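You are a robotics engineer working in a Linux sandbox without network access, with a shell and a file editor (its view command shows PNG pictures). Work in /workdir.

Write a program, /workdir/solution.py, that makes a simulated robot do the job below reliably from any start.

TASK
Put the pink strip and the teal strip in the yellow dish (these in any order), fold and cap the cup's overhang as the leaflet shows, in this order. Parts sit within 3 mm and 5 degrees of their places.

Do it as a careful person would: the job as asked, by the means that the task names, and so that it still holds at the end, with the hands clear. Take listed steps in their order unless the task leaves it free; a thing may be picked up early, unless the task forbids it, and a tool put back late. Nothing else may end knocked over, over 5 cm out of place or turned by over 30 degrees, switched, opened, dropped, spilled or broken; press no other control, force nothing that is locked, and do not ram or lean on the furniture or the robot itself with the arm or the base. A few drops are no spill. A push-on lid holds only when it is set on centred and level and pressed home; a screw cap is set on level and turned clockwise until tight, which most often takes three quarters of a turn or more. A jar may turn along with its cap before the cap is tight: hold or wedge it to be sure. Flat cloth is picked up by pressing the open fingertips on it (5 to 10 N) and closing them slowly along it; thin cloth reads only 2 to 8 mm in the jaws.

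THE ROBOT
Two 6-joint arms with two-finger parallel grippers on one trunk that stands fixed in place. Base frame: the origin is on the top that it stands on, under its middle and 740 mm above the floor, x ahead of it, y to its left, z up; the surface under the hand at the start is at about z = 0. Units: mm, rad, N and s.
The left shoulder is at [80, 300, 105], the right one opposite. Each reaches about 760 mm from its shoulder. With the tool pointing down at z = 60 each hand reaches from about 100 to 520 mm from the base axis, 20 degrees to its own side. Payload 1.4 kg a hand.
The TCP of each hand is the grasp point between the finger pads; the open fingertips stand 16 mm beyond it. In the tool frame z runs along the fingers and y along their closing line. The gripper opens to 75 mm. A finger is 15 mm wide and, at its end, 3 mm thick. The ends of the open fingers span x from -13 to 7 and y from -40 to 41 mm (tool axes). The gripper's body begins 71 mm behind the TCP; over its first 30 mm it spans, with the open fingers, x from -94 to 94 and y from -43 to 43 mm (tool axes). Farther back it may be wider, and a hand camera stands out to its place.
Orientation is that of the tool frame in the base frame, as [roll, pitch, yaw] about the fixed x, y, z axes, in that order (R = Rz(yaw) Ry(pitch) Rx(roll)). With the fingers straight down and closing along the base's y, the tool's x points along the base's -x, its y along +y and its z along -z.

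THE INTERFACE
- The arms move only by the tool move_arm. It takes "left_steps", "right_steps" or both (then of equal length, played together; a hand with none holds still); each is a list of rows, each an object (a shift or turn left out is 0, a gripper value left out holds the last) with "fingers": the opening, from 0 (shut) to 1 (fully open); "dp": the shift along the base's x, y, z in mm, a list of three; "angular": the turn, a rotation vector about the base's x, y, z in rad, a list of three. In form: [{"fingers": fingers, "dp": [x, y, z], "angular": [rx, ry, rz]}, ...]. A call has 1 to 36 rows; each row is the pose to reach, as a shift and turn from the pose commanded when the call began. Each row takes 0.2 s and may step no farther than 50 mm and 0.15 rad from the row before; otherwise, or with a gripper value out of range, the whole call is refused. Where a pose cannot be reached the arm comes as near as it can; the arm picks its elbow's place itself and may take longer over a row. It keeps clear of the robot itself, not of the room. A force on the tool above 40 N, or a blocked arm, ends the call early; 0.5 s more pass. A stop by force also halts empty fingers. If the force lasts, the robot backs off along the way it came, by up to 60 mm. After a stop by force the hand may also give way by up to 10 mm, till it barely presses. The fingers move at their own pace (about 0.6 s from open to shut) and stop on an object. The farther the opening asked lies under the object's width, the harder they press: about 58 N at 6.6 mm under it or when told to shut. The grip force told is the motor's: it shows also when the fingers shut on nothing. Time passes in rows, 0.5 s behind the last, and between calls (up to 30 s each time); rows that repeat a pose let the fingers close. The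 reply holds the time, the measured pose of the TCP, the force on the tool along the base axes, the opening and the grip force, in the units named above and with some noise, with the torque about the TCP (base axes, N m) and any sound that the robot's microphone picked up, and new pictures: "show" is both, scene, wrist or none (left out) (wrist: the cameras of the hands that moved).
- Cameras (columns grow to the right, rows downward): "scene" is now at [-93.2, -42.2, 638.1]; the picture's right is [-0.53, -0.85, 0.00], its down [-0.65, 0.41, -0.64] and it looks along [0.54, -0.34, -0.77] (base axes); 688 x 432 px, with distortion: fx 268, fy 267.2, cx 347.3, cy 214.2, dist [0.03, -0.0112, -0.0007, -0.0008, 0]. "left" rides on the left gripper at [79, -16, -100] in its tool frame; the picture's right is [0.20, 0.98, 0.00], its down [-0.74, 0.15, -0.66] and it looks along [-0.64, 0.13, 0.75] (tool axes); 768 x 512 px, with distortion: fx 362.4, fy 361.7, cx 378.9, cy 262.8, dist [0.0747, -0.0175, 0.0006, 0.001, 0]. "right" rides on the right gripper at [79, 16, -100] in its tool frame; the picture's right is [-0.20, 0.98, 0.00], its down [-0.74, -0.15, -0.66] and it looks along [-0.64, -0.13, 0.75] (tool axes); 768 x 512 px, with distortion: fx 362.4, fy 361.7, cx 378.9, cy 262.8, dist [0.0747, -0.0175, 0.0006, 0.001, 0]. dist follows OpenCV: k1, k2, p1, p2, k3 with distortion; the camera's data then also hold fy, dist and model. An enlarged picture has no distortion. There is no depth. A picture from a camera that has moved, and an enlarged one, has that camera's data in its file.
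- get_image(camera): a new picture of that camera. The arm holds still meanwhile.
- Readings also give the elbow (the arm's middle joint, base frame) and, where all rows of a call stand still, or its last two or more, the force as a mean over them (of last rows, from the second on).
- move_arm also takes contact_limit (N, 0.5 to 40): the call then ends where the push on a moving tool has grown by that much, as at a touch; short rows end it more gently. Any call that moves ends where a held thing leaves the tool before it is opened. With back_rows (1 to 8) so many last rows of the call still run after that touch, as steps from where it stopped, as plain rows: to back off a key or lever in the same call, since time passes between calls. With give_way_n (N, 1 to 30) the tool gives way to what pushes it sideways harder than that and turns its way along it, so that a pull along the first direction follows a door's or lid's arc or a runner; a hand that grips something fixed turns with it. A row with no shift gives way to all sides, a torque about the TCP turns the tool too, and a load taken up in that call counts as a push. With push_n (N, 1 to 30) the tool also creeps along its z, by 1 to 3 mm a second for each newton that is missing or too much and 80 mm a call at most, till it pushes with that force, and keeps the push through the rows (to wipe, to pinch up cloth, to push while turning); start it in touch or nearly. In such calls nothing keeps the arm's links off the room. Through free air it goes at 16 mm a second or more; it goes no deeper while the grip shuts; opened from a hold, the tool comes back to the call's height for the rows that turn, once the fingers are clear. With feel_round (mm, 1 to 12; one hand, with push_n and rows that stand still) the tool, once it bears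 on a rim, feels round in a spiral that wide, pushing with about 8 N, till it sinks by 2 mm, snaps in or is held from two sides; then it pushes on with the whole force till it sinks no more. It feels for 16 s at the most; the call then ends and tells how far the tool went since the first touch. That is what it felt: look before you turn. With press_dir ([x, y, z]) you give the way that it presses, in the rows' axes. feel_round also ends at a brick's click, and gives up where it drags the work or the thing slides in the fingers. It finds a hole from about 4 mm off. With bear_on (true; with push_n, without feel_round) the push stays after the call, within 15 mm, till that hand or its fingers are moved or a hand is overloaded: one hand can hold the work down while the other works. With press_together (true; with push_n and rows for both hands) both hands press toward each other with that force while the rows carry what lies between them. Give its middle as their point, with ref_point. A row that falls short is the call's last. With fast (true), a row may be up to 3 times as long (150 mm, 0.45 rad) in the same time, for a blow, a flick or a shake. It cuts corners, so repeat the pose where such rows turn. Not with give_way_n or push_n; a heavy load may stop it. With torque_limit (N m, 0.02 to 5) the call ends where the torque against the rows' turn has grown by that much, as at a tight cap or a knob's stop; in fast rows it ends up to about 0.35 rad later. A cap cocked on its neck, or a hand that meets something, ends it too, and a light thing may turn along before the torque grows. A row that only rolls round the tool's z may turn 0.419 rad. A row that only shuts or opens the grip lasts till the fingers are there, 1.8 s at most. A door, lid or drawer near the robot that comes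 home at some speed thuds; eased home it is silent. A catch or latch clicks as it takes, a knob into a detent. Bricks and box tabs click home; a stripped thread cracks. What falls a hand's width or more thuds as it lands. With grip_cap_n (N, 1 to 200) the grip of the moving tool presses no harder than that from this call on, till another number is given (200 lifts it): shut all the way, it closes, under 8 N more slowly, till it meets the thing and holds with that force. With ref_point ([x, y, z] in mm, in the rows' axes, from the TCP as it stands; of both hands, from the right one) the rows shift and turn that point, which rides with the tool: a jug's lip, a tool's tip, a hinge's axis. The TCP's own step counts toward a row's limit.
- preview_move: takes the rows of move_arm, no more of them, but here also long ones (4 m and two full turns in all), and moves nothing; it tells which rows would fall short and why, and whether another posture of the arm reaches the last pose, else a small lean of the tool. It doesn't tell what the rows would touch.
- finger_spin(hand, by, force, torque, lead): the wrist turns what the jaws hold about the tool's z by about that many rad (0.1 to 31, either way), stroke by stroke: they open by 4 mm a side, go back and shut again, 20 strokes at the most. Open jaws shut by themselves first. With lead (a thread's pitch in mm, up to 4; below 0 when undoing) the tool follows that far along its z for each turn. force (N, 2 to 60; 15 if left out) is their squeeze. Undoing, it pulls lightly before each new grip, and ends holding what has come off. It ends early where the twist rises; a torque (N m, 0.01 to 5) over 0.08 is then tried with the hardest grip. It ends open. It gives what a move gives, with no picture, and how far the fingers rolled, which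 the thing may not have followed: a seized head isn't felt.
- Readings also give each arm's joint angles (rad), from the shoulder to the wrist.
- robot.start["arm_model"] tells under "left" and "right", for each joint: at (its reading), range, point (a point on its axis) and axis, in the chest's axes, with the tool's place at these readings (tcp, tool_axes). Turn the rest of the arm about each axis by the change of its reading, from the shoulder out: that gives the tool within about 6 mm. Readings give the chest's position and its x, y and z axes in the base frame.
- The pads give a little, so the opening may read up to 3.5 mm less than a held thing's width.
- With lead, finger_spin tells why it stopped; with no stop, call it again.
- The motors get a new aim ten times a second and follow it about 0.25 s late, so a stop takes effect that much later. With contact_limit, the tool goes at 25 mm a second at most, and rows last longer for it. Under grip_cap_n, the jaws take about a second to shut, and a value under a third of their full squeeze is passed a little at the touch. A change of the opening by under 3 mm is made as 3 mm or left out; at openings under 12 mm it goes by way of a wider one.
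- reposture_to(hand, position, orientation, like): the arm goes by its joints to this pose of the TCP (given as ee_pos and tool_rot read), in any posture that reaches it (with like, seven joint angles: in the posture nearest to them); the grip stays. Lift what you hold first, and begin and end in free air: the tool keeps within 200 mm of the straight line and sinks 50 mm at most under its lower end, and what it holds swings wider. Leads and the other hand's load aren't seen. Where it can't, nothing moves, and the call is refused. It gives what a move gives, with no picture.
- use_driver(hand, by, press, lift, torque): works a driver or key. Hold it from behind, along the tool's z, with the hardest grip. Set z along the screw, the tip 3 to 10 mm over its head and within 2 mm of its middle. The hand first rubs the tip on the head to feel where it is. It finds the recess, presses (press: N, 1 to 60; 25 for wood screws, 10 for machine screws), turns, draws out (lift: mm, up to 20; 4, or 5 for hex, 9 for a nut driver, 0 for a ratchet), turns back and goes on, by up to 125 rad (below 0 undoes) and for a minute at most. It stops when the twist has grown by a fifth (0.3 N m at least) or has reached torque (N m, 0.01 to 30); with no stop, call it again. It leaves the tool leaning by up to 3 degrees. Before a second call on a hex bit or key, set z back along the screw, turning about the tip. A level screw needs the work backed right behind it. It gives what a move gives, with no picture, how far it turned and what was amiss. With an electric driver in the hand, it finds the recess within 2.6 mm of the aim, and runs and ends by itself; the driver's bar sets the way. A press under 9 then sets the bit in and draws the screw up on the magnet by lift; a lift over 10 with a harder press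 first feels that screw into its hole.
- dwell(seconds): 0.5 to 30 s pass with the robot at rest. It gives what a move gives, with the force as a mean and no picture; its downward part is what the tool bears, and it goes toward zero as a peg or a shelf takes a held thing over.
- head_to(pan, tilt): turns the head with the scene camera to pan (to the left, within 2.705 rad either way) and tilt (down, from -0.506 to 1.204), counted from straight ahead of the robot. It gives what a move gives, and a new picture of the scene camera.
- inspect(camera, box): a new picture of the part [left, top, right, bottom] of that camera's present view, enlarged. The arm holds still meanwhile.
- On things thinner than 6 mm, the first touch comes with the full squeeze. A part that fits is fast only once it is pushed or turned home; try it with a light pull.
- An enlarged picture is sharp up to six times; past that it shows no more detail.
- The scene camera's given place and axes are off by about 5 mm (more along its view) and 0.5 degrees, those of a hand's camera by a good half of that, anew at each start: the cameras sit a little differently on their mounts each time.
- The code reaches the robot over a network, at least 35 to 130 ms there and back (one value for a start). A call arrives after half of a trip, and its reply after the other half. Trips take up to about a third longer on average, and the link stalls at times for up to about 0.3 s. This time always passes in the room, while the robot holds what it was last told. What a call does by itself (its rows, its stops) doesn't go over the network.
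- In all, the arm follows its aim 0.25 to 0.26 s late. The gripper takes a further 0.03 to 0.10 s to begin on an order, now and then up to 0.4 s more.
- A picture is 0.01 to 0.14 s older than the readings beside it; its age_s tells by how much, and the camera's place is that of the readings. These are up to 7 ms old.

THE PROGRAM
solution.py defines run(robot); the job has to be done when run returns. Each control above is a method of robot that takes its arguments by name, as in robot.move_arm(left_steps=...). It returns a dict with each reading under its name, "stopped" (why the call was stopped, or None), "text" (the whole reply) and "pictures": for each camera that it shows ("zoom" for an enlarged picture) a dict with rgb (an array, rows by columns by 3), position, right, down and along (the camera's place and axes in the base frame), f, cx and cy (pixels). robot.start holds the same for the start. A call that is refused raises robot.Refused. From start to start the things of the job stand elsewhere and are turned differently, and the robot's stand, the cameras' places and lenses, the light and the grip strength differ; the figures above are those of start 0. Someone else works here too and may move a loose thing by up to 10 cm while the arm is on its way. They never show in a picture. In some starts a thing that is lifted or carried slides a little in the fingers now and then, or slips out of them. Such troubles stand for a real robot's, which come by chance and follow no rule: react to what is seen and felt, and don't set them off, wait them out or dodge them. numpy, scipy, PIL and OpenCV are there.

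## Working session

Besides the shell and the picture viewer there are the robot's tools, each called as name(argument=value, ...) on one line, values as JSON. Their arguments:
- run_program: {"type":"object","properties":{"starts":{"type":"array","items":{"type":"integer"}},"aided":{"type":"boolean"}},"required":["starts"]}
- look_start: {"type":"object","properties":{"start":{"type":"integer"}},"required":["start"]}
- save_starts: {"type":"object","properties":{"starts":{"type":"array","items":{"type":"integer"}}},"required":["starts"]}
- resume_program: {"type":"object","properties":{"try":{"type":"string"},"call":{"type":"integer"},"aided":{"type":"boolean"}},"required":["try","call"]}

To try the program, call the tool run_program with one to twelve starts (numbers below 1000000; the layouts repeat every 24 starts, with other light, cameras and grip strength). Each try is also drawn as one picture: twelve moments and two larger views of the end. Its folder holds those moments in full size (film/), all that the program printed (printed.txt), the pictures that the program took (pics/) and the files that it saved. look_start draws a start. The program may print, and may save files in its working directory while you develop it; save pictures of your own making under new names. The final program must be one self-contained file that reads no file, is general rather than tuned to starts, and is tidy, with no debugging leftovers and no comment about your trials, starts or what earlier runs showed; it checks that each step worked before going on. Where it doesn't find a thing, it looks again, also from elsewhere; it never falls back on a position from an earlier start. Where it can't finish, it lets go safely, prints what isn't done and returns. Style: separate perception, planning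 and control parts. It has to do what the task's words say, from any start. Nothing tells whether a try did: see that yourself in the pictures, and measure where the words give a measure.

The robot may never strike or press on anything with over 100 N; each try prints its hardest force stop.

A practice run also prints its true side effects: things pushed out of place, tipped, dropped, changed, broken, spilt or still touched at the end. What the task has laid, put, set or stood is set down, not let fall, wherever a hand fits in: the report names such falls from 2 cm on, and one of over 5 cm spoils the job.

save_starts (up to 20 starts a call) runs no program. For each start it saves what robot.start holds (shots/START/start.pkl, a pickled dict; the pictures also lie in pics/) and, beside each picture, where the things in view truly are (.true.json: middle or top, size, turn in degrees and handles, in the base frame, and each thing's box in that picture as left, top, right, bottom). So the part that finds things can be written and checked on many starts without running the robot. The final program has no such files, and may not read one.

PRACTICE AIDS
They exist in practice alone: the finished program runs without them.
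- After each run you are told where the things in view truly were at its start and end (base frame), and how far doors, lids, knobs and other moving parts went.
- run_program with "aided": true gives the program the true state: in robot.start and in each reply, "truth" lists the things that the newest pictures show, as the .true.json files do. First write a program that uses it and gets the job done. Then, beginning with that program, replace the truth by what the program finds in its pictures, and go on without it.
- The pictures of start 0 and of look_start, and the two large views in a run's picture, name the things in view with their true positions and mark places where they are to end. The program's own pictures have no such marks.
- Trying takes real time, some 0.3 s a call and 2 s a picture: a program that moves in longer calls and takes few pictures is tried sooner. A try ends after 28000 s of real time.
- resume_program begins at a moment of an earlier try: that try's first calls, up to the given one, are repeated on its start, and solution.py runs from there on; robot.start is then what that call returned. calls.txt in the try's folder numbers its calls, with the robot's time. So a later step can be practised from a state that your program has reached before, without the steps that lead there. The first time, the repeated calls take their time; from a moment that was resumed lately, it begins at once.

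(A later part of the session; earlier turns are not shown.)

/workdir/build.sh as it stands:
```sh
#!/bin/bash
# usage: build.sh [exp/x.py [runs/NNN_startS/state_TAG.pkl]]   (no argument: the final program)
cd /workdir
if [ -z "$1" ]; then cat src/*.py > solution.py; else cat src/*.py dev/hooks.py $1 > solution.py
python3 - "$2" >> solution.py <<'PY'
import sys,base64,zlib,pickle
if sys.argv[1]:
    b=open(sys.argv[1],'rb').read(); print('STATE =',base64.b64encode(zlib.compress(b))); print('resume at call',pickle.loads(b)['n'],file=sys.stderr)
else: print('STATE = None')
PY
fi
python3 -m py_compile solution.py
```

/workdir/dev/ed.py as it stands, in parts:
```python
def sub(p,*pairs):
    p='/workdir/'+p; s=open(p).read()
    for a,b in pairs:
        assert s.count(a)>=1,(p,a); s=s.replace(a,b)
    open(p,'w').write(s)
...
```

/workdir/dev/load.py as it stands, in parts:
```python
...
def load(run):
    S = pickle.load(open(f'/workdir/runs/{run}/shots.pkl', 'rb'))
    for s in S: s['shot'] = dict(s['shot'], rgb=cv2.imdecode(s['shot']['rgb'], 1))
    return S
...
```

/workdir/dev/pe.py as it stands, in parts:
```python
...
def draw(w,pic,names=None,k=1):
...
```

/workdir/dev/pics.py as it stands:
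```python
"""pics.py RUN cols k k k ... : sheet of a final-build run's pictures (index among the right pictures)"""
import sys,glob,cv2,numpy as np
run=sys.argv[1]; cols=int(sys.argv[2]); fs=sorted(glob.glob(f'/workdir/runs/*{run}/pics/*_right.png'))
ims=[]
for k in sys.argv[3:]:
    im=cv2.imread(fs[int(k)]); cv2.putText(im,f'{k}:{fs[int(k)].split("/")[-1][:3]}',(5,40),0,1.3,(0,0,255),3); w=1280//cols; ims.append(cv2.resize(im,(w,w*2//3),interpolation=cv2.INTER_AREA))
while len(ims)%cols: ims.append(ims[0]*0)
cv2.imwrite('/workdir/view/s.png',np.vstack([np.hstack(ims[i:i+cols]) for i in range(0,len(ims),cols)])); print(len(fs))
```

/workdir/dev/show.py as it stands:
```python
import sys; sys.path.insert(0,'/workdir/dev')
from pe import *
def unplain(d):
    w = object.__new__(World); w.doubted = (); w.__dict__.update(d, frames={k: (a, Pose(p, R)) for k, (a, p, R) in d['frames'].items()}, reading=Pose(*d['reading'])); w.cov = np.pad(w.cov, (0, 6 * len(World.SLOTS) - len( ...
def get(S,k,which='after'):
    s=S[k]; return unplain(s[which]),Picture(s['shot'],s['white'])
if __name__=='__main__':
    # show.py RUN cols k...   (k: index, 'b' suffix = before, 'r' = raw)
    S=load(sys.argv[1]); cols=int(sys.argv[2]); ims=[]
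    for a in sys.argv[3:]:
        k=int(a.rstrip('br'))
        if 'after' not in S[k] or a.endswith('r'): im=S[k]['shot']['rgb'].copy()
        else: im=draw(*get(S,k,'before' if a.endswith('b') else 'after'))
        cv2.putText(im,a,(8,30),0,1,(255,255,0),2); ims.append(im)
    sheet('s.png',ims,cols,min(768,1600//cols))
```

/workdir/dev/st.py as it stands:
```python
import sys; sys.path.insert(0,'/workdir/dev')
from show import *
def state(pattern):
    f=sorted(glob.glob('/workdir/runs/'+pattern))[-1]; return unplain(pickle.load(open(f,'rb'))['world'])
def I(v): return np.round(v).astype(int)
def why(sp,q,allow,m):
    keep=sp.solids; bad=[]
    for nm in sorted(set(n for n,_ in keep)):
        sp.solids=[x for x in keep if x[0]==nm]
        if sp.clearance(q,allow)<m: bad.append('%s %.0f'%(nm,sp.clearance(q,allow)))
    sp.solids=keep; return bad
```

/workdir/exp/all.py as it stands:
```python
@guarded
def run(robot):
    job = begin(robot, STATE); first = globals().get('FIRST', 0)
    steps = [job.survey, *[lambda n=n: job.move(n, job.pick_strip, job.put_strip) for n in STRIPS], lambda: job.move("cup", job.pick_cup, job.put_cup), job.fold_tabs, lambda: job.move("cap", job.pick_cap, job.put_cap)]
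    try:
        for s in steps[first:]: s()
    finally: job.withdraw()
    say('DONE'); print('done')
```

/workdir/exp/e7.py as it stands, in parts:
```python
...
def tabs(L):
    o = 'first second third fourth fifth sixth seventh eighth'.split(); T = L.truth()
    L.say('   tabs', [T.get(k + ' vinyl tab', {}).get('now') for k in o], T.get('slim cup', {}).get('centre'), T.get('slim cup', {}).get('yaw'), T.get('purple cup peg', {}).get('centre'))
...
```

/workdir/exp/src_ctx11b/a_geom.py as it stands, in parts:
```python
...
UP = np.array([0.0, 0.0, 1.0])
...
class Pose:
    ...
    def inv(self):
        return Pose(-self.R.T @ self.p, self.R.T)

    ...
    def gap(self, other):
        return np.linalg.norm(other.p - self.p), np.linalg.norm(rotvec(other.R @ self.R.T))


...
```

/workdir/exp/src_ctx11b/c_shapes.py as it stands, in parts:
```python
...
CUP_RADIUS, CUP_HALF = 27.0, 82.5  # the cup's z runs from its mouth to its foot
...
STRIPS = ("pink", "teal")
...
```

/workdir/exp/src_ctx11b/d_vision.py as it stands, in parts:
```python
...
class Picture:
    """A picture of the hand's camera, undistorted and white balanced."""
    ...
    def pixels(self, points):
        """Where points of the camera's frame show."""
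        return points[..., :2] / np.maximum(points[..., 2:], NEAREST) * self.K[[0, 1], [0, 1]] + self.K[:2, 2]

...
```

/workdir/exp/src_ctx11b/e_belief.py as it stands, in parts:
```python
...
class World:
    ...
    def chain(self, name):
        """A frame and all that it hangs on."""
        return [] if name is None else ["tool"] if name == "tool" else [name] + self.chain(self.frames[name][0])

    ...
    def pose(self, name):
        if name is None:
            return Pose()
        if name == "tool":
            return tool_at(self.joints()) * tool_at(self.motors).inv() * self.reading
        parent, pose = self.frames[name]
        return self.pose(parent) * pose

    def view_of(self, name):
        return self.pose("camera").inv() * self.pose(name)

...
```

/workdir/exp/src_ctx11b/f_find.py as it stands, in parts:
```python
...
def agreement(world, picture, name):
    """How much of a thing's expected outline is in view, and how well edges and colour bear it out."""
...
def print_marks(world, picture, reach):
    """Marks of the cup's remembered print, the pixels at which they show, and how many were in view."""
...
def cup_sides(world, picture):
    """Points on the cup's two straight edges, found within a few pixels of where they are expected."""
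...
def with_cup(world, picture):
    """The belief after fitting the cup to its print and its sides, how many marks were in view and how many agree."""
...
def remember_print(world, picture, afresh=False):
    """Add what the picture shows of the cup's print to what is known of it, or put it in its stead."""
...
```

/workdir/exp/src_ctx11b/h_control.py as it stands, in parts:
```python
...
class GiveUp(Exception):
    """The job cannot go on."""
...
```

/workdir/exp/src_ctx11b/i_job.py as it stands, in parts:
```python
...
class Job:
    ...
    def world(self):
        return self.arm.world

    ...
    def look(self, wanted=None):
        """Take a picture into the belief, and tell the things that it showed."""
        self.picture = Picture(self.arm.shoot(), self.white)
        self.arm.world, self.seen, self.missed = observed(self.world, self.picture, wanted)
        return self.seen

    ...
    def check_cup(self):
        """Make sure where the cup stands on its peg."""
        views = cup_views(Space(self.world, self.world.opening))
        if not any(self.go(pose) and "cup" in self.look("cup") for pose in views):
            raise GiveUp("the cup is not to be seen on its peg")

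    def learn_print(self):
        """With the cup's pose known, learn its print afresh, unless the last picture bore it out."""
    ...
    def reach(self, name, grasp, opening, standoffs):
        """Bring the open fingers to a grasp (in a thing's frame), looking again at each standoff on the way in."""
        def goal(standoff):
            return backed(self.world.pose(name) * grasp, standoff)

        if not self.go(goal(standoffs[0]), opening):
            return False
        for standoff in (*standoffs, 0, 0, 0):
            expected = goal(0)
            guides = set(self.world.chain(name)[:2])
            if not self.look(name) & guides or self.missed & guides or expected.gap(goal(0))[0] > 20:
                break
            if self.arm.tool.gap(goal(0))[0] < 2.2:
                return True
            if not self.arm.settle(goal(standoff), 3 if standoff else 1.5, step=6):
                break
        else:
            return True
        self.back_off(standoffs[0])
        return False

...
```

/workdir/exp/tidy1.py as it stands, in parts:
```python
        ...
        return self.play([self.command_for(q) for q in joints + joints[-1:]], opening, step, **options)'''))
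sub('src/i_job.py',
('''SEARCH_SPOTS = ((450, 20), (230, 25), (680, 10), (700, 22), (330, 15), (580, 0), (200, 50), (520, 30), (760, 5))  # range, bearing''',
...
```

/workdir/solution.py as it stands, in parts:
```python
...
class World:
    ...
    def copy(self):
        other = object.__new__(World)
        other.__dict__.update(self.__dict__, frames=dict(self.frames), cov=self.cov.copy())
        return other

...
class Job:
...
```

View /workdir/view/s.png

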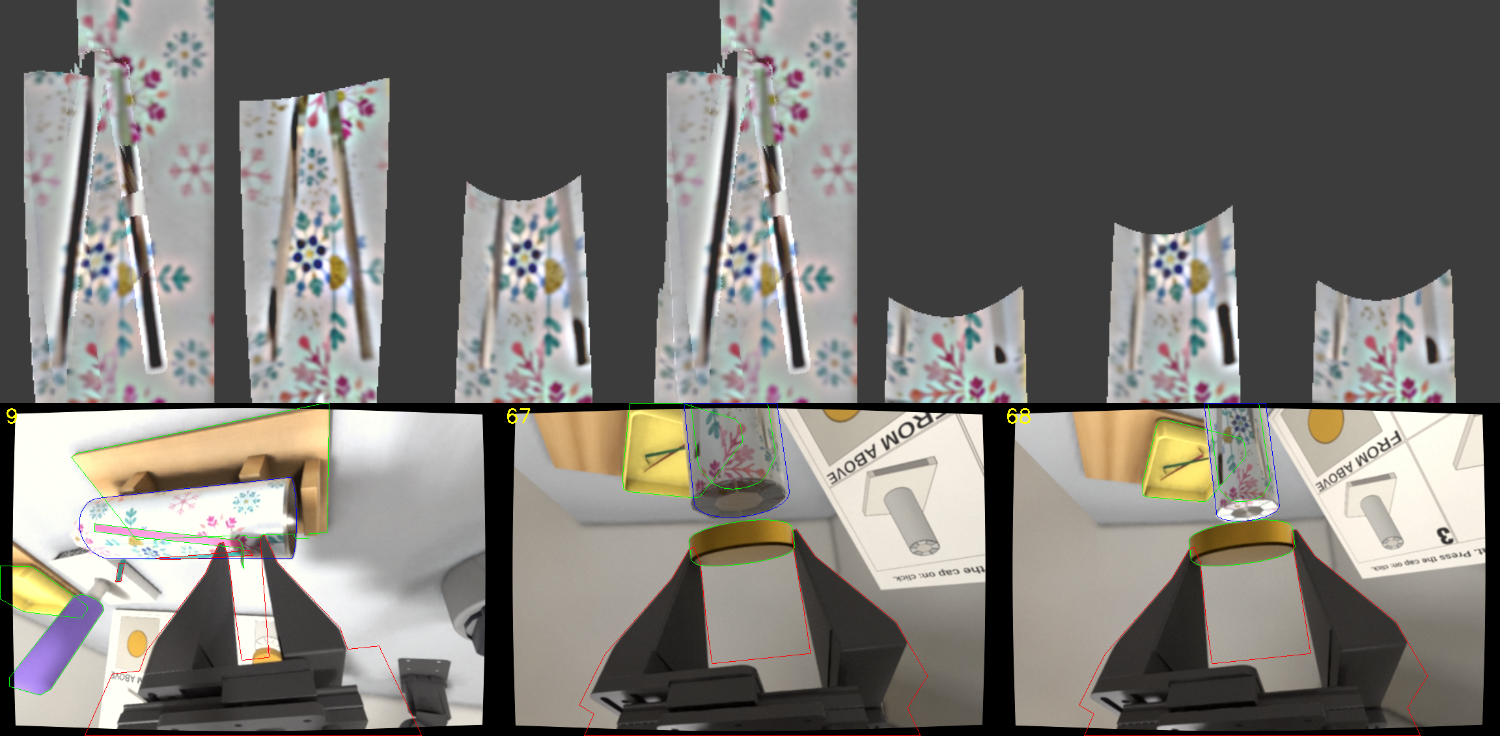

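```bash
cd /workdir && export PYTHONPATH=$PYTHONPATH:dev && sed -n 1,200p src/d_vision.py && grep -n "def cup_views" -A14 src/g_plan.py && ls -d runs/0[45]*/ runs/062*/ | while read d; do [ -f $d/shots.pkl ] && echo -n "$(basename $d) "; done
```

```text
# ================================================================ perception: pictures

# Hue from, hue to (degrees), least and most saturation, least brightness.
COLOURS = {"peg": (240, 292, 0.28, 1.0, 0.08), "dish": (43, 68, 0.36, 1.0, 0.15), "rest": (22, 41, 0.30, 0.64, 0.13),
           "board": (22, 41, 0.25, 0.68, 0.13), "cap": (26, 44, 0.65, 1.0, 0.10), "pink": (320, 347, 0.28, 1.0, 0.15),
           "teal": (163, 188, 0.35, 1.0, 0.10)}
# By how much a strip shifts the hue of the dish, even when it is seen edge-on.
TINTS = {"pink": (-90, -10), "teal": (25, 150)}
NEAREST = 10.0  # nothing shows that is nearer to the camera


def clipped(pieces):
    """Convex pieces, given in the camera's frame, without what lies behind the camera."""
    for piece in pieces:
        front, back = piece[piece[:, 2] >= NEAREST], piece[piece[:, 2] < NEAREST, None]
        if len(front):
            cuts = back + (front - back) * (NEAREST - back[..., 2:]) / (front - back)[..., 2:]
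            yield np.vstack([front, *cuts])


class Picture:
    """A picture of the hand's camera, undistorted and white balanced."""

    def __init__(self, shot, white):
        self.K = np.array([[shot["f"], 0, shot["cx"]], [0, shot["fy"], shot["cy"]], [0, 0, 1]])
        dist = np.array(shot["dist"], float)
        self.rgb = cv2.undistort(shot["rgb"], self.K, dist).astype(np.float32) / white.astype(np.float32)
        covered = cv2.undistort(np.full(self.rgb.shape[:2], 255, np.uint8), self.K, dist) == 255
        self.frame = cv2.erode(covered.astype(np.uint8), np.ones((9, 9)), borderValue=0) > 0
        self.hsv = cv2.cvtColor(cv2.GaussianBlur(self.rgb, (0, 0), 0.8) / 255, cv2.COLOR_RGB2HSV)
        self.masks = {}
        shades = cv2.GaussianBlur(np.sqrt(self.rgb), (0, 0), 1)
        self.contrast = np.linalg.norm(np.concatenate(np.gradient(shades, axis=(0, 1)), axis=-1), axis=-1)
        self.edges = self.contrast > 0.17

    def mask(self, name):
        """The pixels that have this thing's colour."""
        if name not in self.masks:
            hue, saturation, value = self.hsv.transpose(2, 0, 1)
            h0, h1, s0, s1, v0 = COLOURS[name]
            self.masks[name] = (hue > h0) & (hue < h1) & (saturation > s0) & (saturation <= s1) & (value > v0)
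        return self.masks[name]

    def pixels(self, points):
        """Where points of the camera's frame show."""
        return points[..., :2] / np.maximum(points[..., 2:], NEAREST) * self.K[[0, 1], [0, 1]] + self.K[:2, 2]

    def rays(self, pixels):
        flat = (np.asarray(pixels, float) - self.K[:2, 2]) / self.K[[0, 1], [0, 1]]
        return np.concatenate([flat, np.ones_like(flat[..., :1])], axis=-1)

    def silhouette(self, pieces, margin=0, scale=1.0):
        """The pixels covered by convex pieces that are given in the camera's frame."""
        image = np.zeros([round(n * scale) for n in self.frame.shape], np.uint8)
        for piece in clipped(pieces):
            hull = cv2.convexHull((self.pixels(piece) * scale * 8).astype(np.int32))
            cv2.fillConvexPoly(image, hull, 1, shift=3)
            if margin:
                cv2.polylines(image, [hull], True, 1, 2 * margin + 1, shift=3)
        return image > 0

    def holds(self, region, pixels):
        """Whether each of the pixels lies in a region of the picture."""
        index = np.round(pixels).astype(int)
        inside = ((index >= 0) & (index < region.shape[::-1])).all(axis=-1)
        index = np.where(inside[..., None], index, 0)
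        return inside & region[index[..., 1], index[..., 0]]

    def colours_at(self, pixels):
        where = [pixels[..., 1], pixels[..., 0]]
        return np.stack([map_coordinates(self.rgb[..., k], where, order=1, mode="nearest") for k in range(3)], axis=-1)

    def outline(self, mask, region):
        """Points where a mask's border runs along an edge within a region, set on that edge to a part of a pixel."""
        contours = cv2.findContours(mask.astype(np.uint8), cv2.RETR_LIST, cv2.CHAIN_APPROX_NONE)[0]
        points = np.vstack([np.zeros((0, 2), int)] + [c[::3, 0] for c in contours if len(c) > 30])
        points = points[self.holds(region, points)]
        soft = cv2.GaussianBlur(mask.astype(np.float32), (0, 0), 1.5)
        slope = np.stack([cv2.Sobel(soft, -1, 1, 0), cv2.Sobel(soft, -1, 0, 1)], axis=-1)[points[:, 1], points[:, 0]]
        outward = -slope / (np.linalg.norm(slope, axis=1, keepdims=True) + 1e-6)
        steps = np.arange(-2.5, 3.51, 0.25)
        colours = self.colours_at(points[:, None] + steps[:, None] * outward[:, None])
        colours -= colours[:, :2].mean(axis=1, keepdims=True)
        change = colours[:, -2:].mean(axis=1, keepdims=True)
        outside = (colours * change).sum(axis=2) / ((change ** 2).sum(axis=2) + 1e-6)
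        points = points + (steps[-1] + 0.125 - np.clip(outside, 0, 1).sum(axis=1) * 0.25)[:, None] * outward
        return points[self.holds(self.edges, points) & (np.linalg.norm(change[:, 0], axis=1) > 9)]


def nearest_on_outline(picture, pieces, points):
    """For each image point: its signed distance from the joint outline of convex pieces (given in the
    camera's frame), and the outward normal and the point in space of the outline there."""
    rows = np.arange(len(points))
    distance, normal, source = np.full(len(points), 1e6), np.zeros((len(points), 2)), np.zeros((len(points), 3))
    for piece in clipped(pieces):
        pixels = picture.pixels(piece)
        order = cv2.convexHull(pixels.astype(np.float32), returnPoints=False)[:, 0]
        following = np.roll(order, -1)
        edge = pixels[following] - pixels[order]
        length = np.linalg.norm(edge, axis=1) + 1e-9
        normals = np.c_[edge[:, 1], -edge[:, 0]] / length[:, None]
        offset = points[:, None] - pixels[order]
        t = np.clip((offset * edge).sum(axis=2) / length ** 2, 0, 1)
        away = offset - t[..., None] * edge
        k = (away ** 2).sum(axis=2).argmin(axis=1)
        away, t = away[rows, k], t[rows, k]
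        size = np.linalg.norm(away, axis=1) + 1e-9
        sign = np.where(((offset * normals).sum(axis=2) <= 0).all(axis=1), -1.0, 1.0)
        a, b = piece[order[k]], piece[following[k]]
        t = t * a[:, 2] / (t * a[:, 2] + (1 - t) * b[:, 2])
        better = sign * size < distance
        distance[better] = (sign * size)[better]
        normal[better] = (away * (sign / size)[:, None])[better]
        source[better] = (a + t[:, None] * (b - a))[better]
    return distance, normal, source
268:def cup_views(space):
269-    """Poses, higher than the cup on its peg, from which the camera sees its side."""
270-    foot = space.world.pose("cup")(CUP_HALF * UP)
271-    options = [(order, [Pose(foot + 55 * UP - back * heading(bearing(foot)), tool_axes(bearing(foot), lean))])
272-               for order, back in enumerate((70, 130, 10)) for lean in degrees(45, 55, 10)]
273-    return (pose for _, (pose,) in space.feasible(options, 8))
274-
275-
276-def cap_seated(world):
277-    """Whether the cap lies over the cup's foot, centred and level."""
278-    cap = world.pose("cup").inv() * world.pose("cap")
279-    off_centre, too_high = np.linalg.norm(cap.p[:2]), cap.p[2] - (CUP_HALF - CAP_SKIRT)
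280-    return off_centre < 5 and abs(too_high) < 4.5 and cap.R[2, 2] > np.cos(7 * DEG)
281-
282-
040_start3 041_start8 042_start8 043_start8 044_start20 045_start20 046_start104 046_start105 046_start107 046_start108 046_start109 046_start111 046_start113 046_start114 046_start115 046_start99 047_start120 047_start121 047_start122 047_start124 047_start125 047_start126 047_start127 047_start132 047_start137 047_start138 048_start10 048_start12 048_start14 048_start16 048_start21 048_start22 048_start23 048_start4 049_start124 049_start126 049_start138 049_start14 049_start22 050_start14 050_start17 050_start2 050_start21 050_start5 050_start6 051_start15 051_start19 051_start21 051_start7 054_start327560 054_start652085 055_start652085 056_start652085 057_start10 058_start10 059_start2404 059_start2408 059_start2411 059_start2417 062_start375558 062_start530350 
```

```bash
cd /workdir && export PYTHONPATH=$PYTHONPATH:dev && cat > exp/t_near.py <<'E'
from st import *
import os,re
runs=[os.path.basename(d) for d in sorted(glob.glob('/workdir/runs/0*')) if os.path.exists(d+'/shots.pkl') and re.match('04[6-9]|05[0149]|062',os.path.basename(d))]
for run in runs:
    S=load(run); out=[]; pink=[]
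    for k,s in enumerate(S):
        if 'before' not in s: continue
        w=unplain(s['before'])
        if 'cap' in w.frames and w.frames['cap'][0]=='tool' and 'cup' in w.frames and np.linalg.norm(w.pose('cap').p-w.pose('cup')(CUP_HALF*UP))<35:
            _,tr,ag=with_cup(w,Picture(s['shot'],s['white'])); out.append('%d/%d'%(ag,tr))
        if 'pink' in w.frames and w.frames['pink'][0]=='cup' and np.linalg.norm(w.pose('tool').p-w.pose('pink').p)<110 and 'after' in s:
            p=Picture(s['shot'],s['white']); a=unplain(s['after']); pink.append('%.1f'%agreement(a,p,'pink')[1])
    print(run,' '.join(out),'|',' '.join(pink),flush=True)
E
python exp/t_near.py
```

```text
046_start104 11/19 15/24 10/15 16/20 17/26 | 1.0 1.0 1.0 1.0 1.0
046_start105 17/19 21/27 14/15 16/19 21/27 | 1.0 1.0 1.0 1.0 0.9
046_start107 16/19 19/26 | 1.0 1.0 1.0 1.0 1.0
046_start108 0/0 0/0 0/0 0/0 0/0 0/0 0/0 0/0 0/0 0/0 0/0 | 0.9 1.0 1.0 1.0 1.0
046_start109 14/18 20/28 | 1.0 1.0 1.0 1.0 1.0
046_start111 15/21 20/30 | 1.0 1.0 1.0 1.0 0.9
046_start113  | 0.4 1.0 1.0 1.0 0.9 1.0
046_start114 0/0 0/0 0/0 0/0 0/0 0/0 0/0 0/0 0/0 0/0 0/0 0/0 | 1.0 1.0 1.0 1.0 1.0
046_start115 16/20 22/28 | 1.0 1.0 1.0 1.0 1.0
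046_start99 13/13 21/21 | 1.0 1.0 1.0 0.9 0.9
047_start120 15/21 20/28 23/33 | 1.0 1.0 1.0 1.0 0.9
047_start121 20/21 26/28 29/33 | 1.0 1.0 1.0 1.0 1.0
047_start122 14/18 19/23 21/26 | 1.0 1.0 1.0 1.0 1.0
047_start124  | 1.0 1.0 1.0 0.9 1.0
047_start125 10/18 16/28 17/30 | 1.0 1.0 1.0 1.0 1.0
047_start126 18/21 21/28 23/31 14/19 17/23 21/28 24/34 | 0.7 1.0 0.9 1.0 1.0 1.0 0.9
047_start127 17/18 22/24 24/28 | 1.0 1.0 1.0 1.0 0.9
047_start132 12/16 18/24 18/26 | 1.0 1.0 0.9 0.9 0.9
047_start137 14/24 18/29 18/36 | 0.5 1.0 1.0 1.0 0.9
047_start138  | 1.0 1.0 0.9 1.0 1.0
048_start10 11/15 14/20 17/24 | 1.0 1.0 1.0 0.9 1.0
048_start12 18/19 20/25 24/30 | 1.0 1.0 1.0 0.9 0.9
048_start14  | 0.9 0.9 1.0 1.0 0.9
048_start16 17/18 20/24 26/29 | 1.0 0.9 1.0 0.9 1.0
048_start21 14/17 16/22 18/26 | 0.9 1.0 1.0 1.0 1.0
048_start22  | 1.0 1.0 1.0 1.0 1.0
048_start23 14/21 18/28 19/30 | 1.0 1.0 1.0 0.9 1.0
048_start4 13/20 21/29 21/31 | 1.0 1.0 1.0 1.0 1.0
049_start124 18/18 23/27 26/30 | 1.0 0.9 1.0 1.0 1.0
049_start126 17/21 22/31 22/32 16/23 18/24 20/30 22/35 | 0.9 0.9 0.9 0.9 0.9
049_start138 10/12 15/22 18/24 | 1.0 1.0 0.9 0.9 1.0
049_start14 16/18 16/24 20/29 | 0.9 1.0 1.0 1.0 0.9
049_start22 19/20 22/25 26/31 | 1.0 1.0 1.0 1.0 1.0
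050_start14 16/18 20/25 23/29 | 1.0 1.0 1.0 1.0
050_start17 12/16 16/19 20/24 | 0.0 1.0 1.0 1.0 1.0 1.0
050_start2 13/13 17/18 18/20 | 1.0 1.0 1.0 0.9 0.9
050_start21  | 0.9 1.0 1.0 1.0 0.9
050_start5 14/16 17/19 21/24 | 1.0 0.9 1.0 1.0 1.0
050_start6 0/18 18/18 21/23 24/28 | 1.0 1.0 1.0 1.0
051_start15 0/18 12/12 20/22 23/27 | 1.0 1.0 1.0 1.0 0.9
051_start19 17/17 20/20 23/23 | 1.0 0.9 1.0 0.9 1.0
051_start21 0/23 6/13 14/24 15/26 | 0.9 1.0 1.0 0.9 0.9
051_start7 21/21 25/25 30/30 | 1.0 1.0 1.0 1.0 1.0
054_start327560 18/19 24/26 28/31 | 1.0 1.0 1.0 1.0 1.0
054_start652085 6/12 10/22 13/26 | 1.0 1.0 1.0 1.0 1.0
059_start2404 15/19 24/29 25/30 | 1.0 1.0 1.0 1.0 1.0
059_start2408 15/19 18/25 21/30 | 0.0 1.0 1.0 1.0 1.0
059_start2411 15/20 17/23 23/29 | 1.0 0.0 0.0 1.0 1.0 0.9 0.9
059_start2417 18/19 16/23 19/28 | 1.0 1.0 1.0 1.0
062_start375558 8/20 10/26 12/32 | 0.9 1.0 1.0 1.0 0.9
062_start530350 5/12 6/19 6/20 | 1.0 1.0 0.7 1.0 1.0
```

```bash
cd /workdir && export PYTHONPATH=$PYTHONPATH:dev && cat > exp/t_near2.py <<'E'
from st import *
import os,re
runs=[os.path.basename(d) for d in sorted(glob.glob('/workdir/runs/0*')) if os.path.exists(d+'/shots.pkl') and re.match('04[79]|05[149]|062',os.path.basename(d))]
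for run in runs:
    S=load(run); out=[]; new=None; tabs=[]
    for k,s in enumerate(S):
        if 'after' not in s: continue
        w=unplain(s['before'])
        if 'cup' not in w.frames or w.frames['cup'][0]!='peg': continue
        p=Picture(s['shot'],s['white'])
        if new is None:
            a=unplain(s['after']); remember_print(a,p,True); new=a.cup_print; continue
        near='cap' in w.frames and w.frames['cap'][0]=='tool' and np.linalg.norm(w.pose('cap').p-w.pose('cup')(CUP_HALF*UP))<35
        f0,tr,ag=with_cup(w,p); w.cup_print=new; f1,tr1,ag1=with_cup(w,p)
        if ag1: remember_print(f1,p); new=f1.cup_print
        d=lambda f: f.pose('tool').inv()(f.pose('cup')(CUP_HALF*UP))
        if near: out.append('%d/%d>%d/%d(%.1f)'%(ag,tr,ag1,tr1,np.linalg.norm(d(f0)-d(f1))))
        elif tr>4: tabs.append((ag,tr,ag1,tr1))
    print(run,' '.join(out),'| tabs',np.sum(tabs,axis=0),flush=True)
E
python exp/t_near2.py
```

```text
047_start120 15/21>20/23(1.4) 20/28>25/29(0.1) 23/33>27/33(0.1) | tabs [131 174 144 171]
047_start121 20/21>15/25(2.2) 26/28>21/31(1.6) 29/33>26/36(1.5) | tabs [176 202 167 211]
047_start122 14/18>13/19(0.4) 19/23>20/28(0.5) 21/26>23/30(2.2) | tabs [157 186 158 204]
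047_start124  | tabs [263 320 301 361]
047_start125 10/18>8/19(2.3) 16/28>14/30(2.8) 17/30>18/33(2.4) | tabs [ 98 158 109 167]
047_start126 18/21>15/19(0.6) 21/28>21/30(0.7) 23/31>22/31(0.8) 14/19>14/19(0.6) 17/23>18/24(0.8) 21/28>21/30(0.7) 24/34>24/33(0.7) | tabs [221 341 262 342]
047_start127 17/18>11/19(0.2) 22/24>15/25(0.2) 24/28>17/29(0.1) | tabs [121 153 101 151]
047_start132 12/16>12/15(0.2) 18/24>17/25(0.2) 18/26>18/27(0.2) | tabs [130 167 141 163]
047_start137 14/24>19/23(0.8) 18/29>22/28(0.4) 18/36>30/34(0.4) | tabs [160 231 207 223]
047_start138  | tabs 0.0
049_start124 18/18>15/19(0.4) 23/27>21/29(0.3) 26/30>23/32(0.2) | tabs [135 148 126 152]
049_start126 17/21>18/21(1.0) 22/31>25/32(0.9) 22/32>27/33(1.0) 16/23>19/23(0.9) 18/24>21/25(1.0) 20/30>25/31(0.9) 22/35>29/35(0.8) | tabs [362 553 479 548]
049_start138 10/12>6/12(0.4) 15/22>14/23(0.5) 18/24>15/25(0.3) | tabs [142 160 122 159]
049_start14 16/18>12/18(0.2) 16/24>14/24(0.3) 20/29>18/29(0.3) | tabs [123 175 118 173]
049_start22 19/20>15/21(0.1) 22/25>18/26(0.1) 26/31>22/32(0.2) | tabs [131 158 131 163]
051_start15 0/18>0/18(0.0) 12/12>8/8(3.4) 20/22>20/22(0.5) 23/27>25/28(0.2) | tabs [158 240 149 238]
051_start19 17/17>17/19(0.5) 20/20>21/24(0.4) 23/23>25/29(0.4) | tabs [148 150 136 166]
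051_start21 0/23>0/17(0.0) 6/13>10/13(0.1) 14/24>20/25(0.1) 15/26>22/27(0.1) | tabs [ 80 158 107 160]
051_start7 21/21>16/23(0.9) 25/25>20/29(0.7) 30/30>24/35(0.6) | tabs [152 227 129 251]
054_start327560 18/19>19/19(2.9) 24/26>25/27(1.9) 28/31>29/32(1.0) | tabs [149 167 148 169]
054_start652085 6/12>5/14(2.8) 10/22>10/26(3.8) 13/26>10/30(2.3) | tabs [ 67 114  80 142]
059_start2404 15/19>15/19(2.5) 24/29>23/30(0.2) 25/30>27/32(0.2) | tabs [151 180 157 177]
059_start2408 15/19>15/19(0.3) 18/25>19/26(0.3) 21/30>23/31(0.4) | tabs [134 175 156 177]
059_start2411 15/20>21/24(2.1) 17/23>24/27(0.5) 23/29>30/33(0.5) | tabs [136 161 139 172]
059_start2417 18/19>16/18(0.9) 16/23>19/20(0.9) 19/28>22/24(0.8) | tabs [170 182 148 156]
062_start375558 8/20>7/19(2.0) 10/26>13/26(3.1) 12/32>18/31(2.0) | tabs [ 86 177 126 168]
062_start530350 5/12>20/21(1.8) 6/19>22/29(1.7) 6/20>22/30(1.8) | tabs [ 75 126 135 173]
```

```bash
cd /workdir && export PYTHONPATH=$PYTHONPATH:dev && cat > exp/t_near3.py <<'E'
from st import *
ims=[]
for run in ('062_start375558','054_start652085','062_start530350','047_start125','051_start21','051_start7'):
    S=load(run); n=0
    for k,s in enumerate(S):
        if 'after' not in s: continue
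        w=unplain(s['before'])
        if not('cap' in w.frames and w.frames['cap'][0]=='tool' and 'cup' in w.frames and np.linalg.norm(w.pose('cap').p-w.pose('cup')(CUP_HALF*UP))<35): continue
        p=Picture(s['shot'],s['white']); a=unplain(s['after']); a.cup_print=w.cup_print
        last=(a,p)
    a,p=last; im=draw(a,p,['cup'],3); m,px,tr=print_marks(a,p,16); e=p.pixels(a.view_of('cup')(m))
    for u,v in zip(e,px):
        cv2.circle(im,tuple((u*3).astype(int)),3,(0,0,0),-1); cv2.line(im,tuple((u*3).astype(int)),tuple(((u+(v-u)*4)*3).astype(int)),(255,255,0),2)
    for u in cup_sides(a,p): cv2.circle(im,tuple((u*3).astype(int)),4,(255,0,0),-1)
    c=int(e[:,0].mean()*3); ims.append(im[0:600,c-250:c+250])
cv2.imwrite('view/s.png',np.vstack([np.hstack(ims[:3]),np.hstack(ims[3:])])[...,::-1])
E
python exp/t_near3.py
```

```text
(no output)
```

View /workdir/view/s.png

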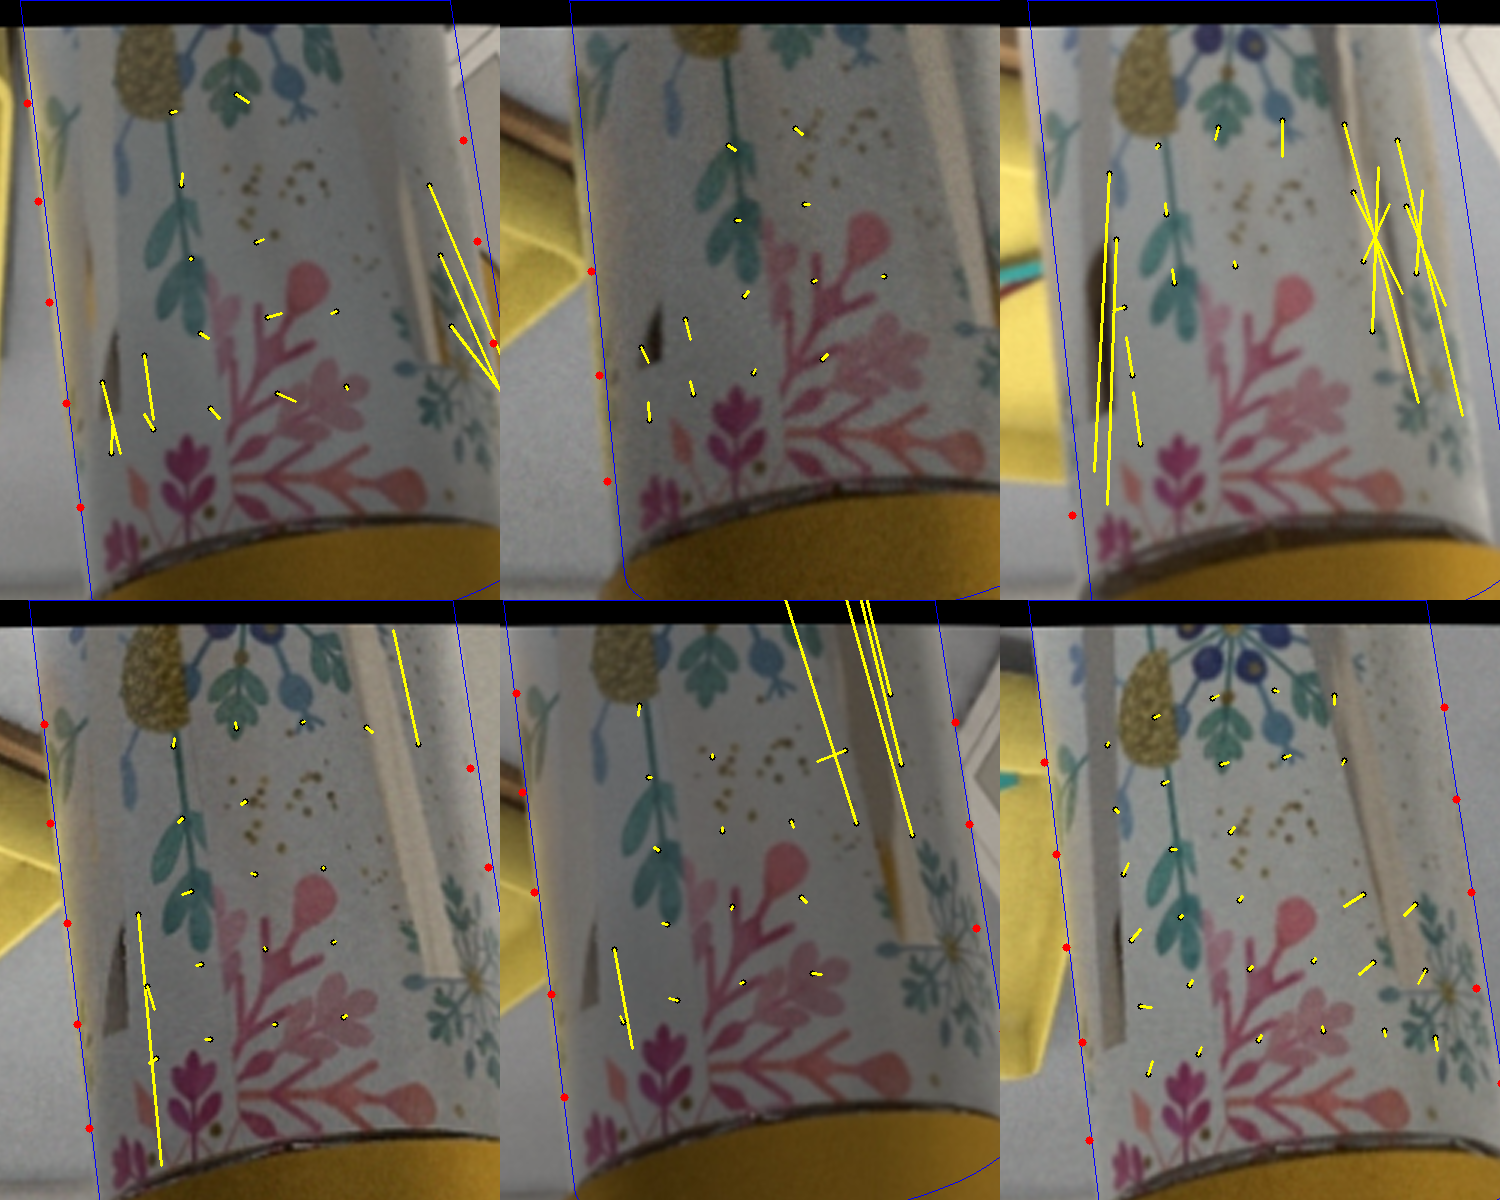

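```bash
cd /workdir && export PYTHONPATH=$PYTHONPATH:dev && cat > exp/t_near4.py <<'E'
from st import *
import os,re
runs=[os.path.basename(d) for d in sorted(glob.glob('/workdir/runs/0*')) if os.path.exists(d+'/shots.pkl') and re.match('04[79]|05[149]|062',os.path.basename(d))]
for run in runs:
    S=load(run); out=[]; new=None
    for k,s in enumerate(S):
        if 'after' not in s: continue
        w=unplain(s['before'])
        if 'cup' not in w.frames or w.frames['cup'][0]!='peg': continue
        near='cap' in w.frames and w.frames['cap'][0]=='tool' and np.linalg.norm(w.pose('cap').p-w.pose('cup')(CUP_HALF*UP))<35
        if not near:
            if w.opening<3 and np.linalg.norm(w.pose('tool').p-w.pose('cup')(CUP_HALF*UP))<90 and not out: last=s
            continue
        if new is None:
            a=unplain(last['after']); remember_print(a,Picture(last['shot'],last['white']),True); new=a.cup_print
        p=Picture(s['shot'],s['white'])
        f0,tr,ag=with_cup(w,p); w.cup_print=new; f1,tr1,ag1=with_cup(w,p)
        if ag1: remember_print(f1,p); new=f1.cup_print
        d=lambda f: f.pose('tool').inv()(f.pose('cup')(CUP_HALF*UP))
        out.append('%d/%d>%d/%d(%.1f)'%(ag,tr,ag1,tr1,np.linalg.norm(d(f0)-d(f1))))
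    print(run,' '.join(out),flush=True)
E
python exp/t_near4.py
python - <<'E'
import cv2,glob,numpy as np
fs=sorted(glob.glob('/workdir/runs/061_start530350/pics/*_right.png'))
for k in (8,9,13):
    im=cv2.imread(fs[k])[...,::-1].astype(np.float32); hsv=cv2.cvtColor(im/255,cv2.COLOR_RGB2HSV)
    m=(hsv[...,0]>285)&(hsv[...,0]<350)&(hsv[...,1]>.2); m[:,330:]=0
    print(k,m.sum(),np.percentile(hsv[m],(10,50,90),axis=0).round(2).tolist(),np.median(im[m],axis=0))
E
```

```text
047_start120 15/21>19/21(2.4) 20/28>28/29(1.9) 23/33>27/32(1.0)
047_start121 20/21>23/23(0.2) 26/28>29/29(0.3) 29/33>33/33(0.1)
047_start122 14/18>18/18(0.2) 19/23>24/24(0.2) 21/26>26/26(1.5)
047_start124 
047_start125 10/18>10/18(0.0) 16/28>16/28(0.0) 17/30>17/30(0.0)
047_start126 18/21>17/17(0.8) 21/28>23/23(0.6) 23/31>24/24(0.2) 14/19>16/16(0.4) 17/23>19/19(0.2) 21/28>23/23(0.4) 24/34>27/27(0.2)
047_start127 17/18>19/19(0.1) 22/24>25/25(0.1) 24/28>29/29(0.1)
047_start132 12/16>12/16(0.0) 18/24>18/24(0.0) 18/26>18/26(0.0)
047_start137 14/24>14/24(0.0) 18/29>18/29(0.0) 18/36>18/36(0.0)
047_start138 
049_start124 18/18>17/19(0.3) 23/27>25/28(0.8) 26/30>28/31(0.2)
049_start126 17/21>19/19(0.6) 22/31>24/24(0.4) 22/32>25/25(0.4) 16/23>19/19(0.6) 18/24>20/20(0.5) 20/30>24/24(0.4) 22/35>28/28(0.3)
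049_start138 10/12>12/12(0.5) 15/22>20/23(0.5) 18/24>21/25(1.5)
049_start14 16/18>15/18(0.2) 16/24>20/21(0.3) 20/29>23/25(0.4)
049_start22 19/20>19/21(0.4) 22/25>24/25(0.3) 26/31>29/30(0.2)
051_start15 0/18>0/18(0.0) 12/12>0/6(10.6) 20/22>11/12(0.6) 23/27>23/26(0.4)
051_start19 17/17>19/19(0.2) 20/20>23/24(0.1) 23/23>28/29(0.3)
051_start21 0/23>0/17(0.0) 6/13>11/13(0.1) 14/24>22/24(0.1) 15/26>25/26(0.2)
051_start7 21/21>18/24(0.4) 25/25>22/29(0.1) 30/30>27/34(0.1)
054_start327560 18/19>19/19(2.2) 24/26>25/26(0.7) 28/31>30/30(1.7)
054_start652085 6/12>7/13(2.0) 10/22>15/22(1.2) 13/26>20/25(1.8)
059_start2404 15/19>15/19(0.4) 24/29>25/28(0.2) 25/30>26/29(0.1)
059_start2408 15/19>19/19(0.5) 18/25>23/23(0.5) 21/30>27/27(0.4)
059_start2411 15/20>19/23(2.4) 17/23>20/26(0.5) 23/29>26/31(0.2)
059_start2417 18/19>19/20(0.2) 16/23>22/24(0.1) 19/28>24/29(0.1)
062_start375558 8/20>15/16(3.5) 10/26>22/23(3.0) 12/32>24/28(1.9)
062_start530350 5/12>14/20(2.1) 6/19>27/27(3.9) 6/20>27/28(3.9)
8 2859 [[315.96, 0.24, 0.89], [321.87, 0.38, 0.99], [325.0, 0.49, 1.0]] [252. 152. 213.]
9 2796 [[307.14, 0.24, 0.95], [312.12, 0.35, 0.99], [320.84, 0.44, 1.0]] [253. 162. 233.]
13 1908 [[300.0, 0.24, 0.95], [310.69, 0.33, 0.99], [317.29, 0.44, 1.0]] [253. 166. 236.]
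```

```bash
cd /workdir && export PYTHONPATH=$PYTHONPATH:dev && python - <<'E'
from ed import sub
sub('src/i_job.py',
('''        """Make sure where the cup stands on its peg."""
''','''        """Make sure where the cup stands on its peg, and learn how its print looks in the light there."""
'''),
('''            raise GiveUp("the cup is not to be seen on its peg")
''','''            raise GiveUp("the cup is not to be seen on its peg")
        remember_print(self.world, self.picture, afresh=True)
'''),
('''            guides = set(self.world.chain(name)[:2])
            if not self.look(name) & guides or self.missed & guides or expected.gap(goal(0))[0] > 20:
                break
''','''            guides = set(self.world.chain(name)[:2])
            firm = guides - set(STRIPS)  # glare may wash out a strip's colour
            if not self.look(name) & guides or self.missed & firm or expected.gap(goal(0))[0] > 20:
                break
'''))
E
ls runs/061_start342205/pics/*_right.png | wc -l; ls runs/061_start375558/pics/*_right.png | wc -l
python dev/pics.py 061_start375558 6 $(seq 38 67) && cp view/s.png view/s2.png; python dev/pics.py 061_start342205 3 14 24 25 -4 -3 -1
```

```text
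60
68
68
60
```

View /workdir/view/s.png

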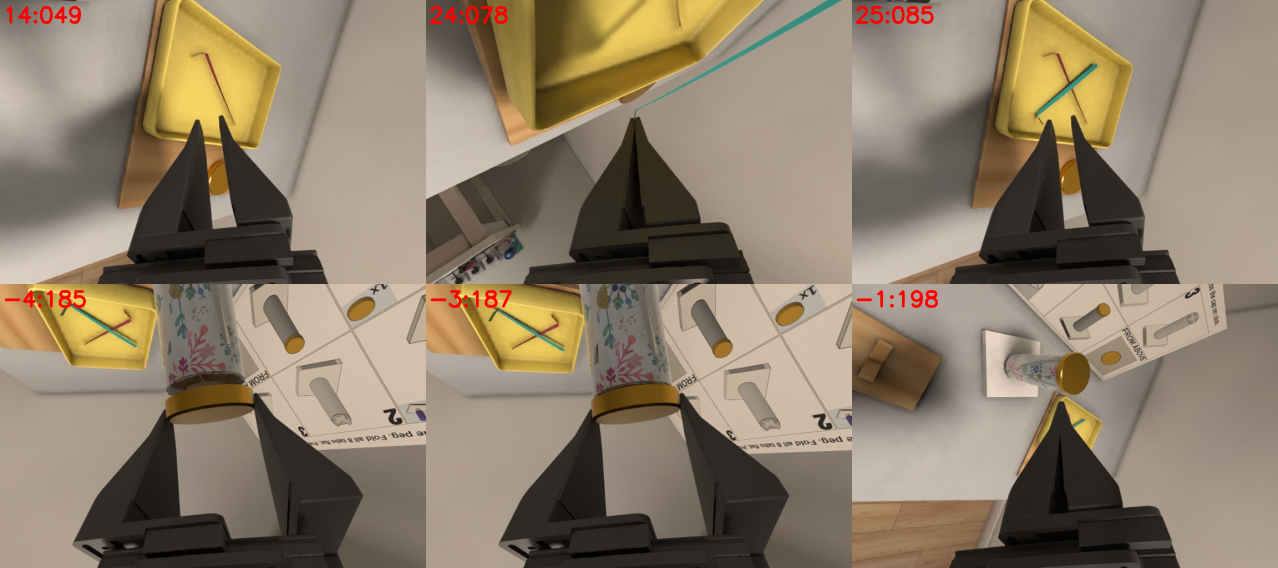

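View /workdir/view/s2.png

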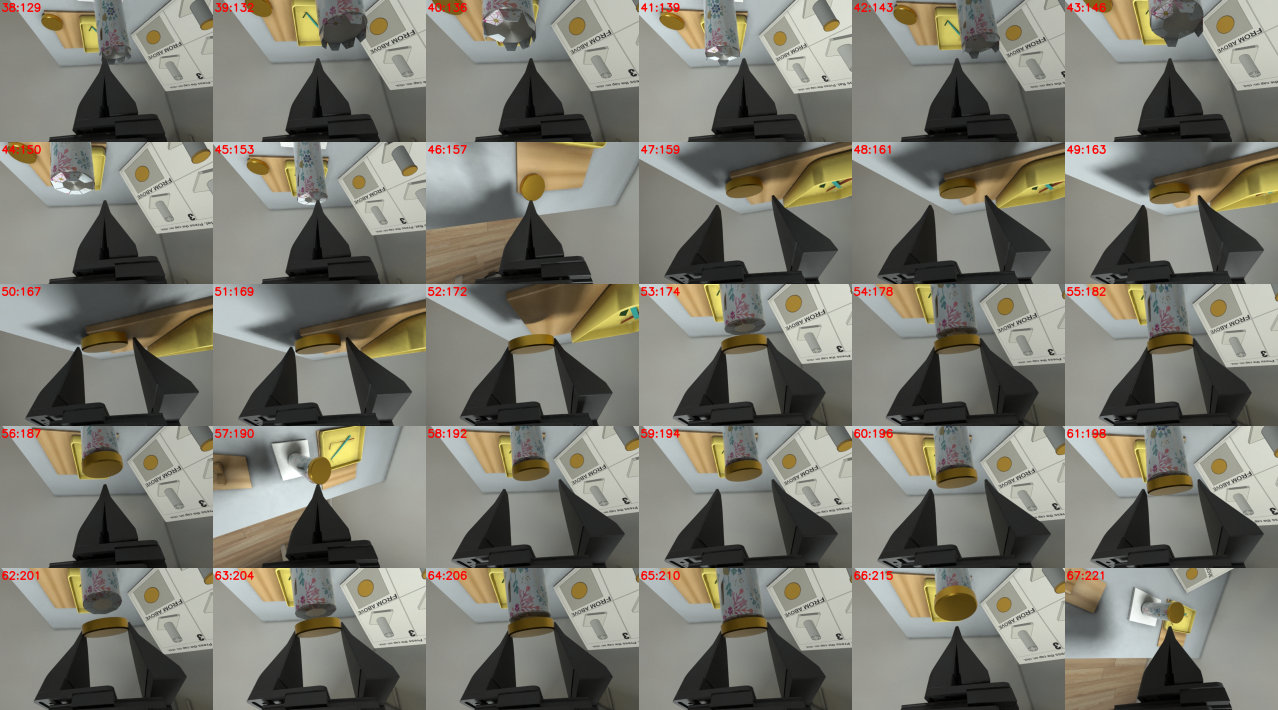

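```bash
cd /workdir && cat mk.sh && ./mk.sh '062_start530350/state_put_cap_cap_135.pkl' 5 && cat >> solution.py <<'E'

_put_cap = Job.put_cap
def _spoilt(self, name, done=[]):
    if not done:
        done.append(1); pattern, known = self.world.cup_print; pattern = pattern.copy(); pattern[250:] = 0
        self.world.cup_print = pattern, np.ones_like(known)
    return _put_cap(self, name)
Job.put_cap = _spoilt
E
python -c "import solution"
```

```text
#!/bin/bash
# mk.sh STATEGLOB FIRST : resume build of exp/all.py
cd /workdir; f=$(ls runs/$1 | sort -t_ -k5 -n | head -n 1); echo $f; ./build.sh exp/all.py $f; echo "FIRST = $2" >> solution.py
runs/062_start530350/state_put_cap_cap_135.pklresume at call 135
```

resume_program(try="062_start530350", call=135)

```text
start 530350: the program ran to its end; ended at 364 s after 23 calls; force stops 0; side effects: none; picture: runs/063_start530350/film.png
truly, at the start (base frame, mm): pink strip middle [228.0, -192.0, 84.0], turned -20.0 degrees; dish top [724.0, -127.0, 12.0], turned -13.0 degrees; teal strip middle [243.0, -164.0, 82.0], turned 173.0 degrees; purple cup peg middle [483.0, -107.0, 91.0], turned -4.0 degrees; slim cup middle [229.0, -179.0, 50.0], turned -104.0 degrees; gold foot cap middle [698.0, -280.0, 14.0], turned 135.0 degrees; leaflet middle [409.0, 116.0, 133.0], turned -9.0 degrees; wooden cup rest middle [234.0, -180.0, 23.0], turned -14.0 degrees; small pine board middle [714.0, -172.0, 4.0], turned -13.0 degrees; yellow dish middle [724.0, -127.0, 23.0], turned -13.0 degrees
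truly, at the end (base frame, mm): pink strip middle [722.0, -145.0, 15.0], turned -42.0 degrees; dish top [724.0, -127.0, 12.0], turned -13.0 degrees; teal strip middle [704.0, -123.0, 26.0], turned 121.0 degrees; purple cup peg middle [483.0, -107.0, 91.0], turned -4.0 degrees; slim cup middle [483.0, -107.0, 113.0], turned -71.0 degrees; gold foot cap middle [483.0, -107.0, 195.0], turned 157.0 degrees; leaflet middle [409.0, 116.0, 133.0], turned -9.0 degrees; wooden cup rest middle [234.0, -180.0, 23.0], turned -14.0 degrees
truly, parts that move: fifth vinyl tab turns from 90 (shut) to 0 (open) degrees: 90 at the start, 90 to 90 on the way, 90 at the end; sixth vinyl tab turns from 90 (shut) to 0 (open) degrees: 90 at the start, 90 to 90 on the way, 90 at the end; fourth vinyl tab turns from 90 (shut) to 0 (open) degrees: 90 at the start, 90 to 90 on the way, 90 at the end; seventh vinyl tab turns from 90 (shut) to 0 (open) degrees: 90 at the start, 90 to 90 on the way, 90 at the end; third vinyl tab turns from 90 (shut) to 0 (open) degrees: 90 at the start, 90 to 90 on the way, 90 at the end; eighth vinyl tab turns from 90 (shut) to 0 (open) degrees: 90 at the start, 90 to 90 on the way, 90 at the end; second vinyl tab turns from 90 (shut) to 0 (open) degrees: 90 at the start, 90 to 90 on the way, 90 at the end; first vinyl tab turns from 90 (shut) to 0 (open) degrees: 90 at the start, 90 to 90 on the way, 90 at the end
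done
```

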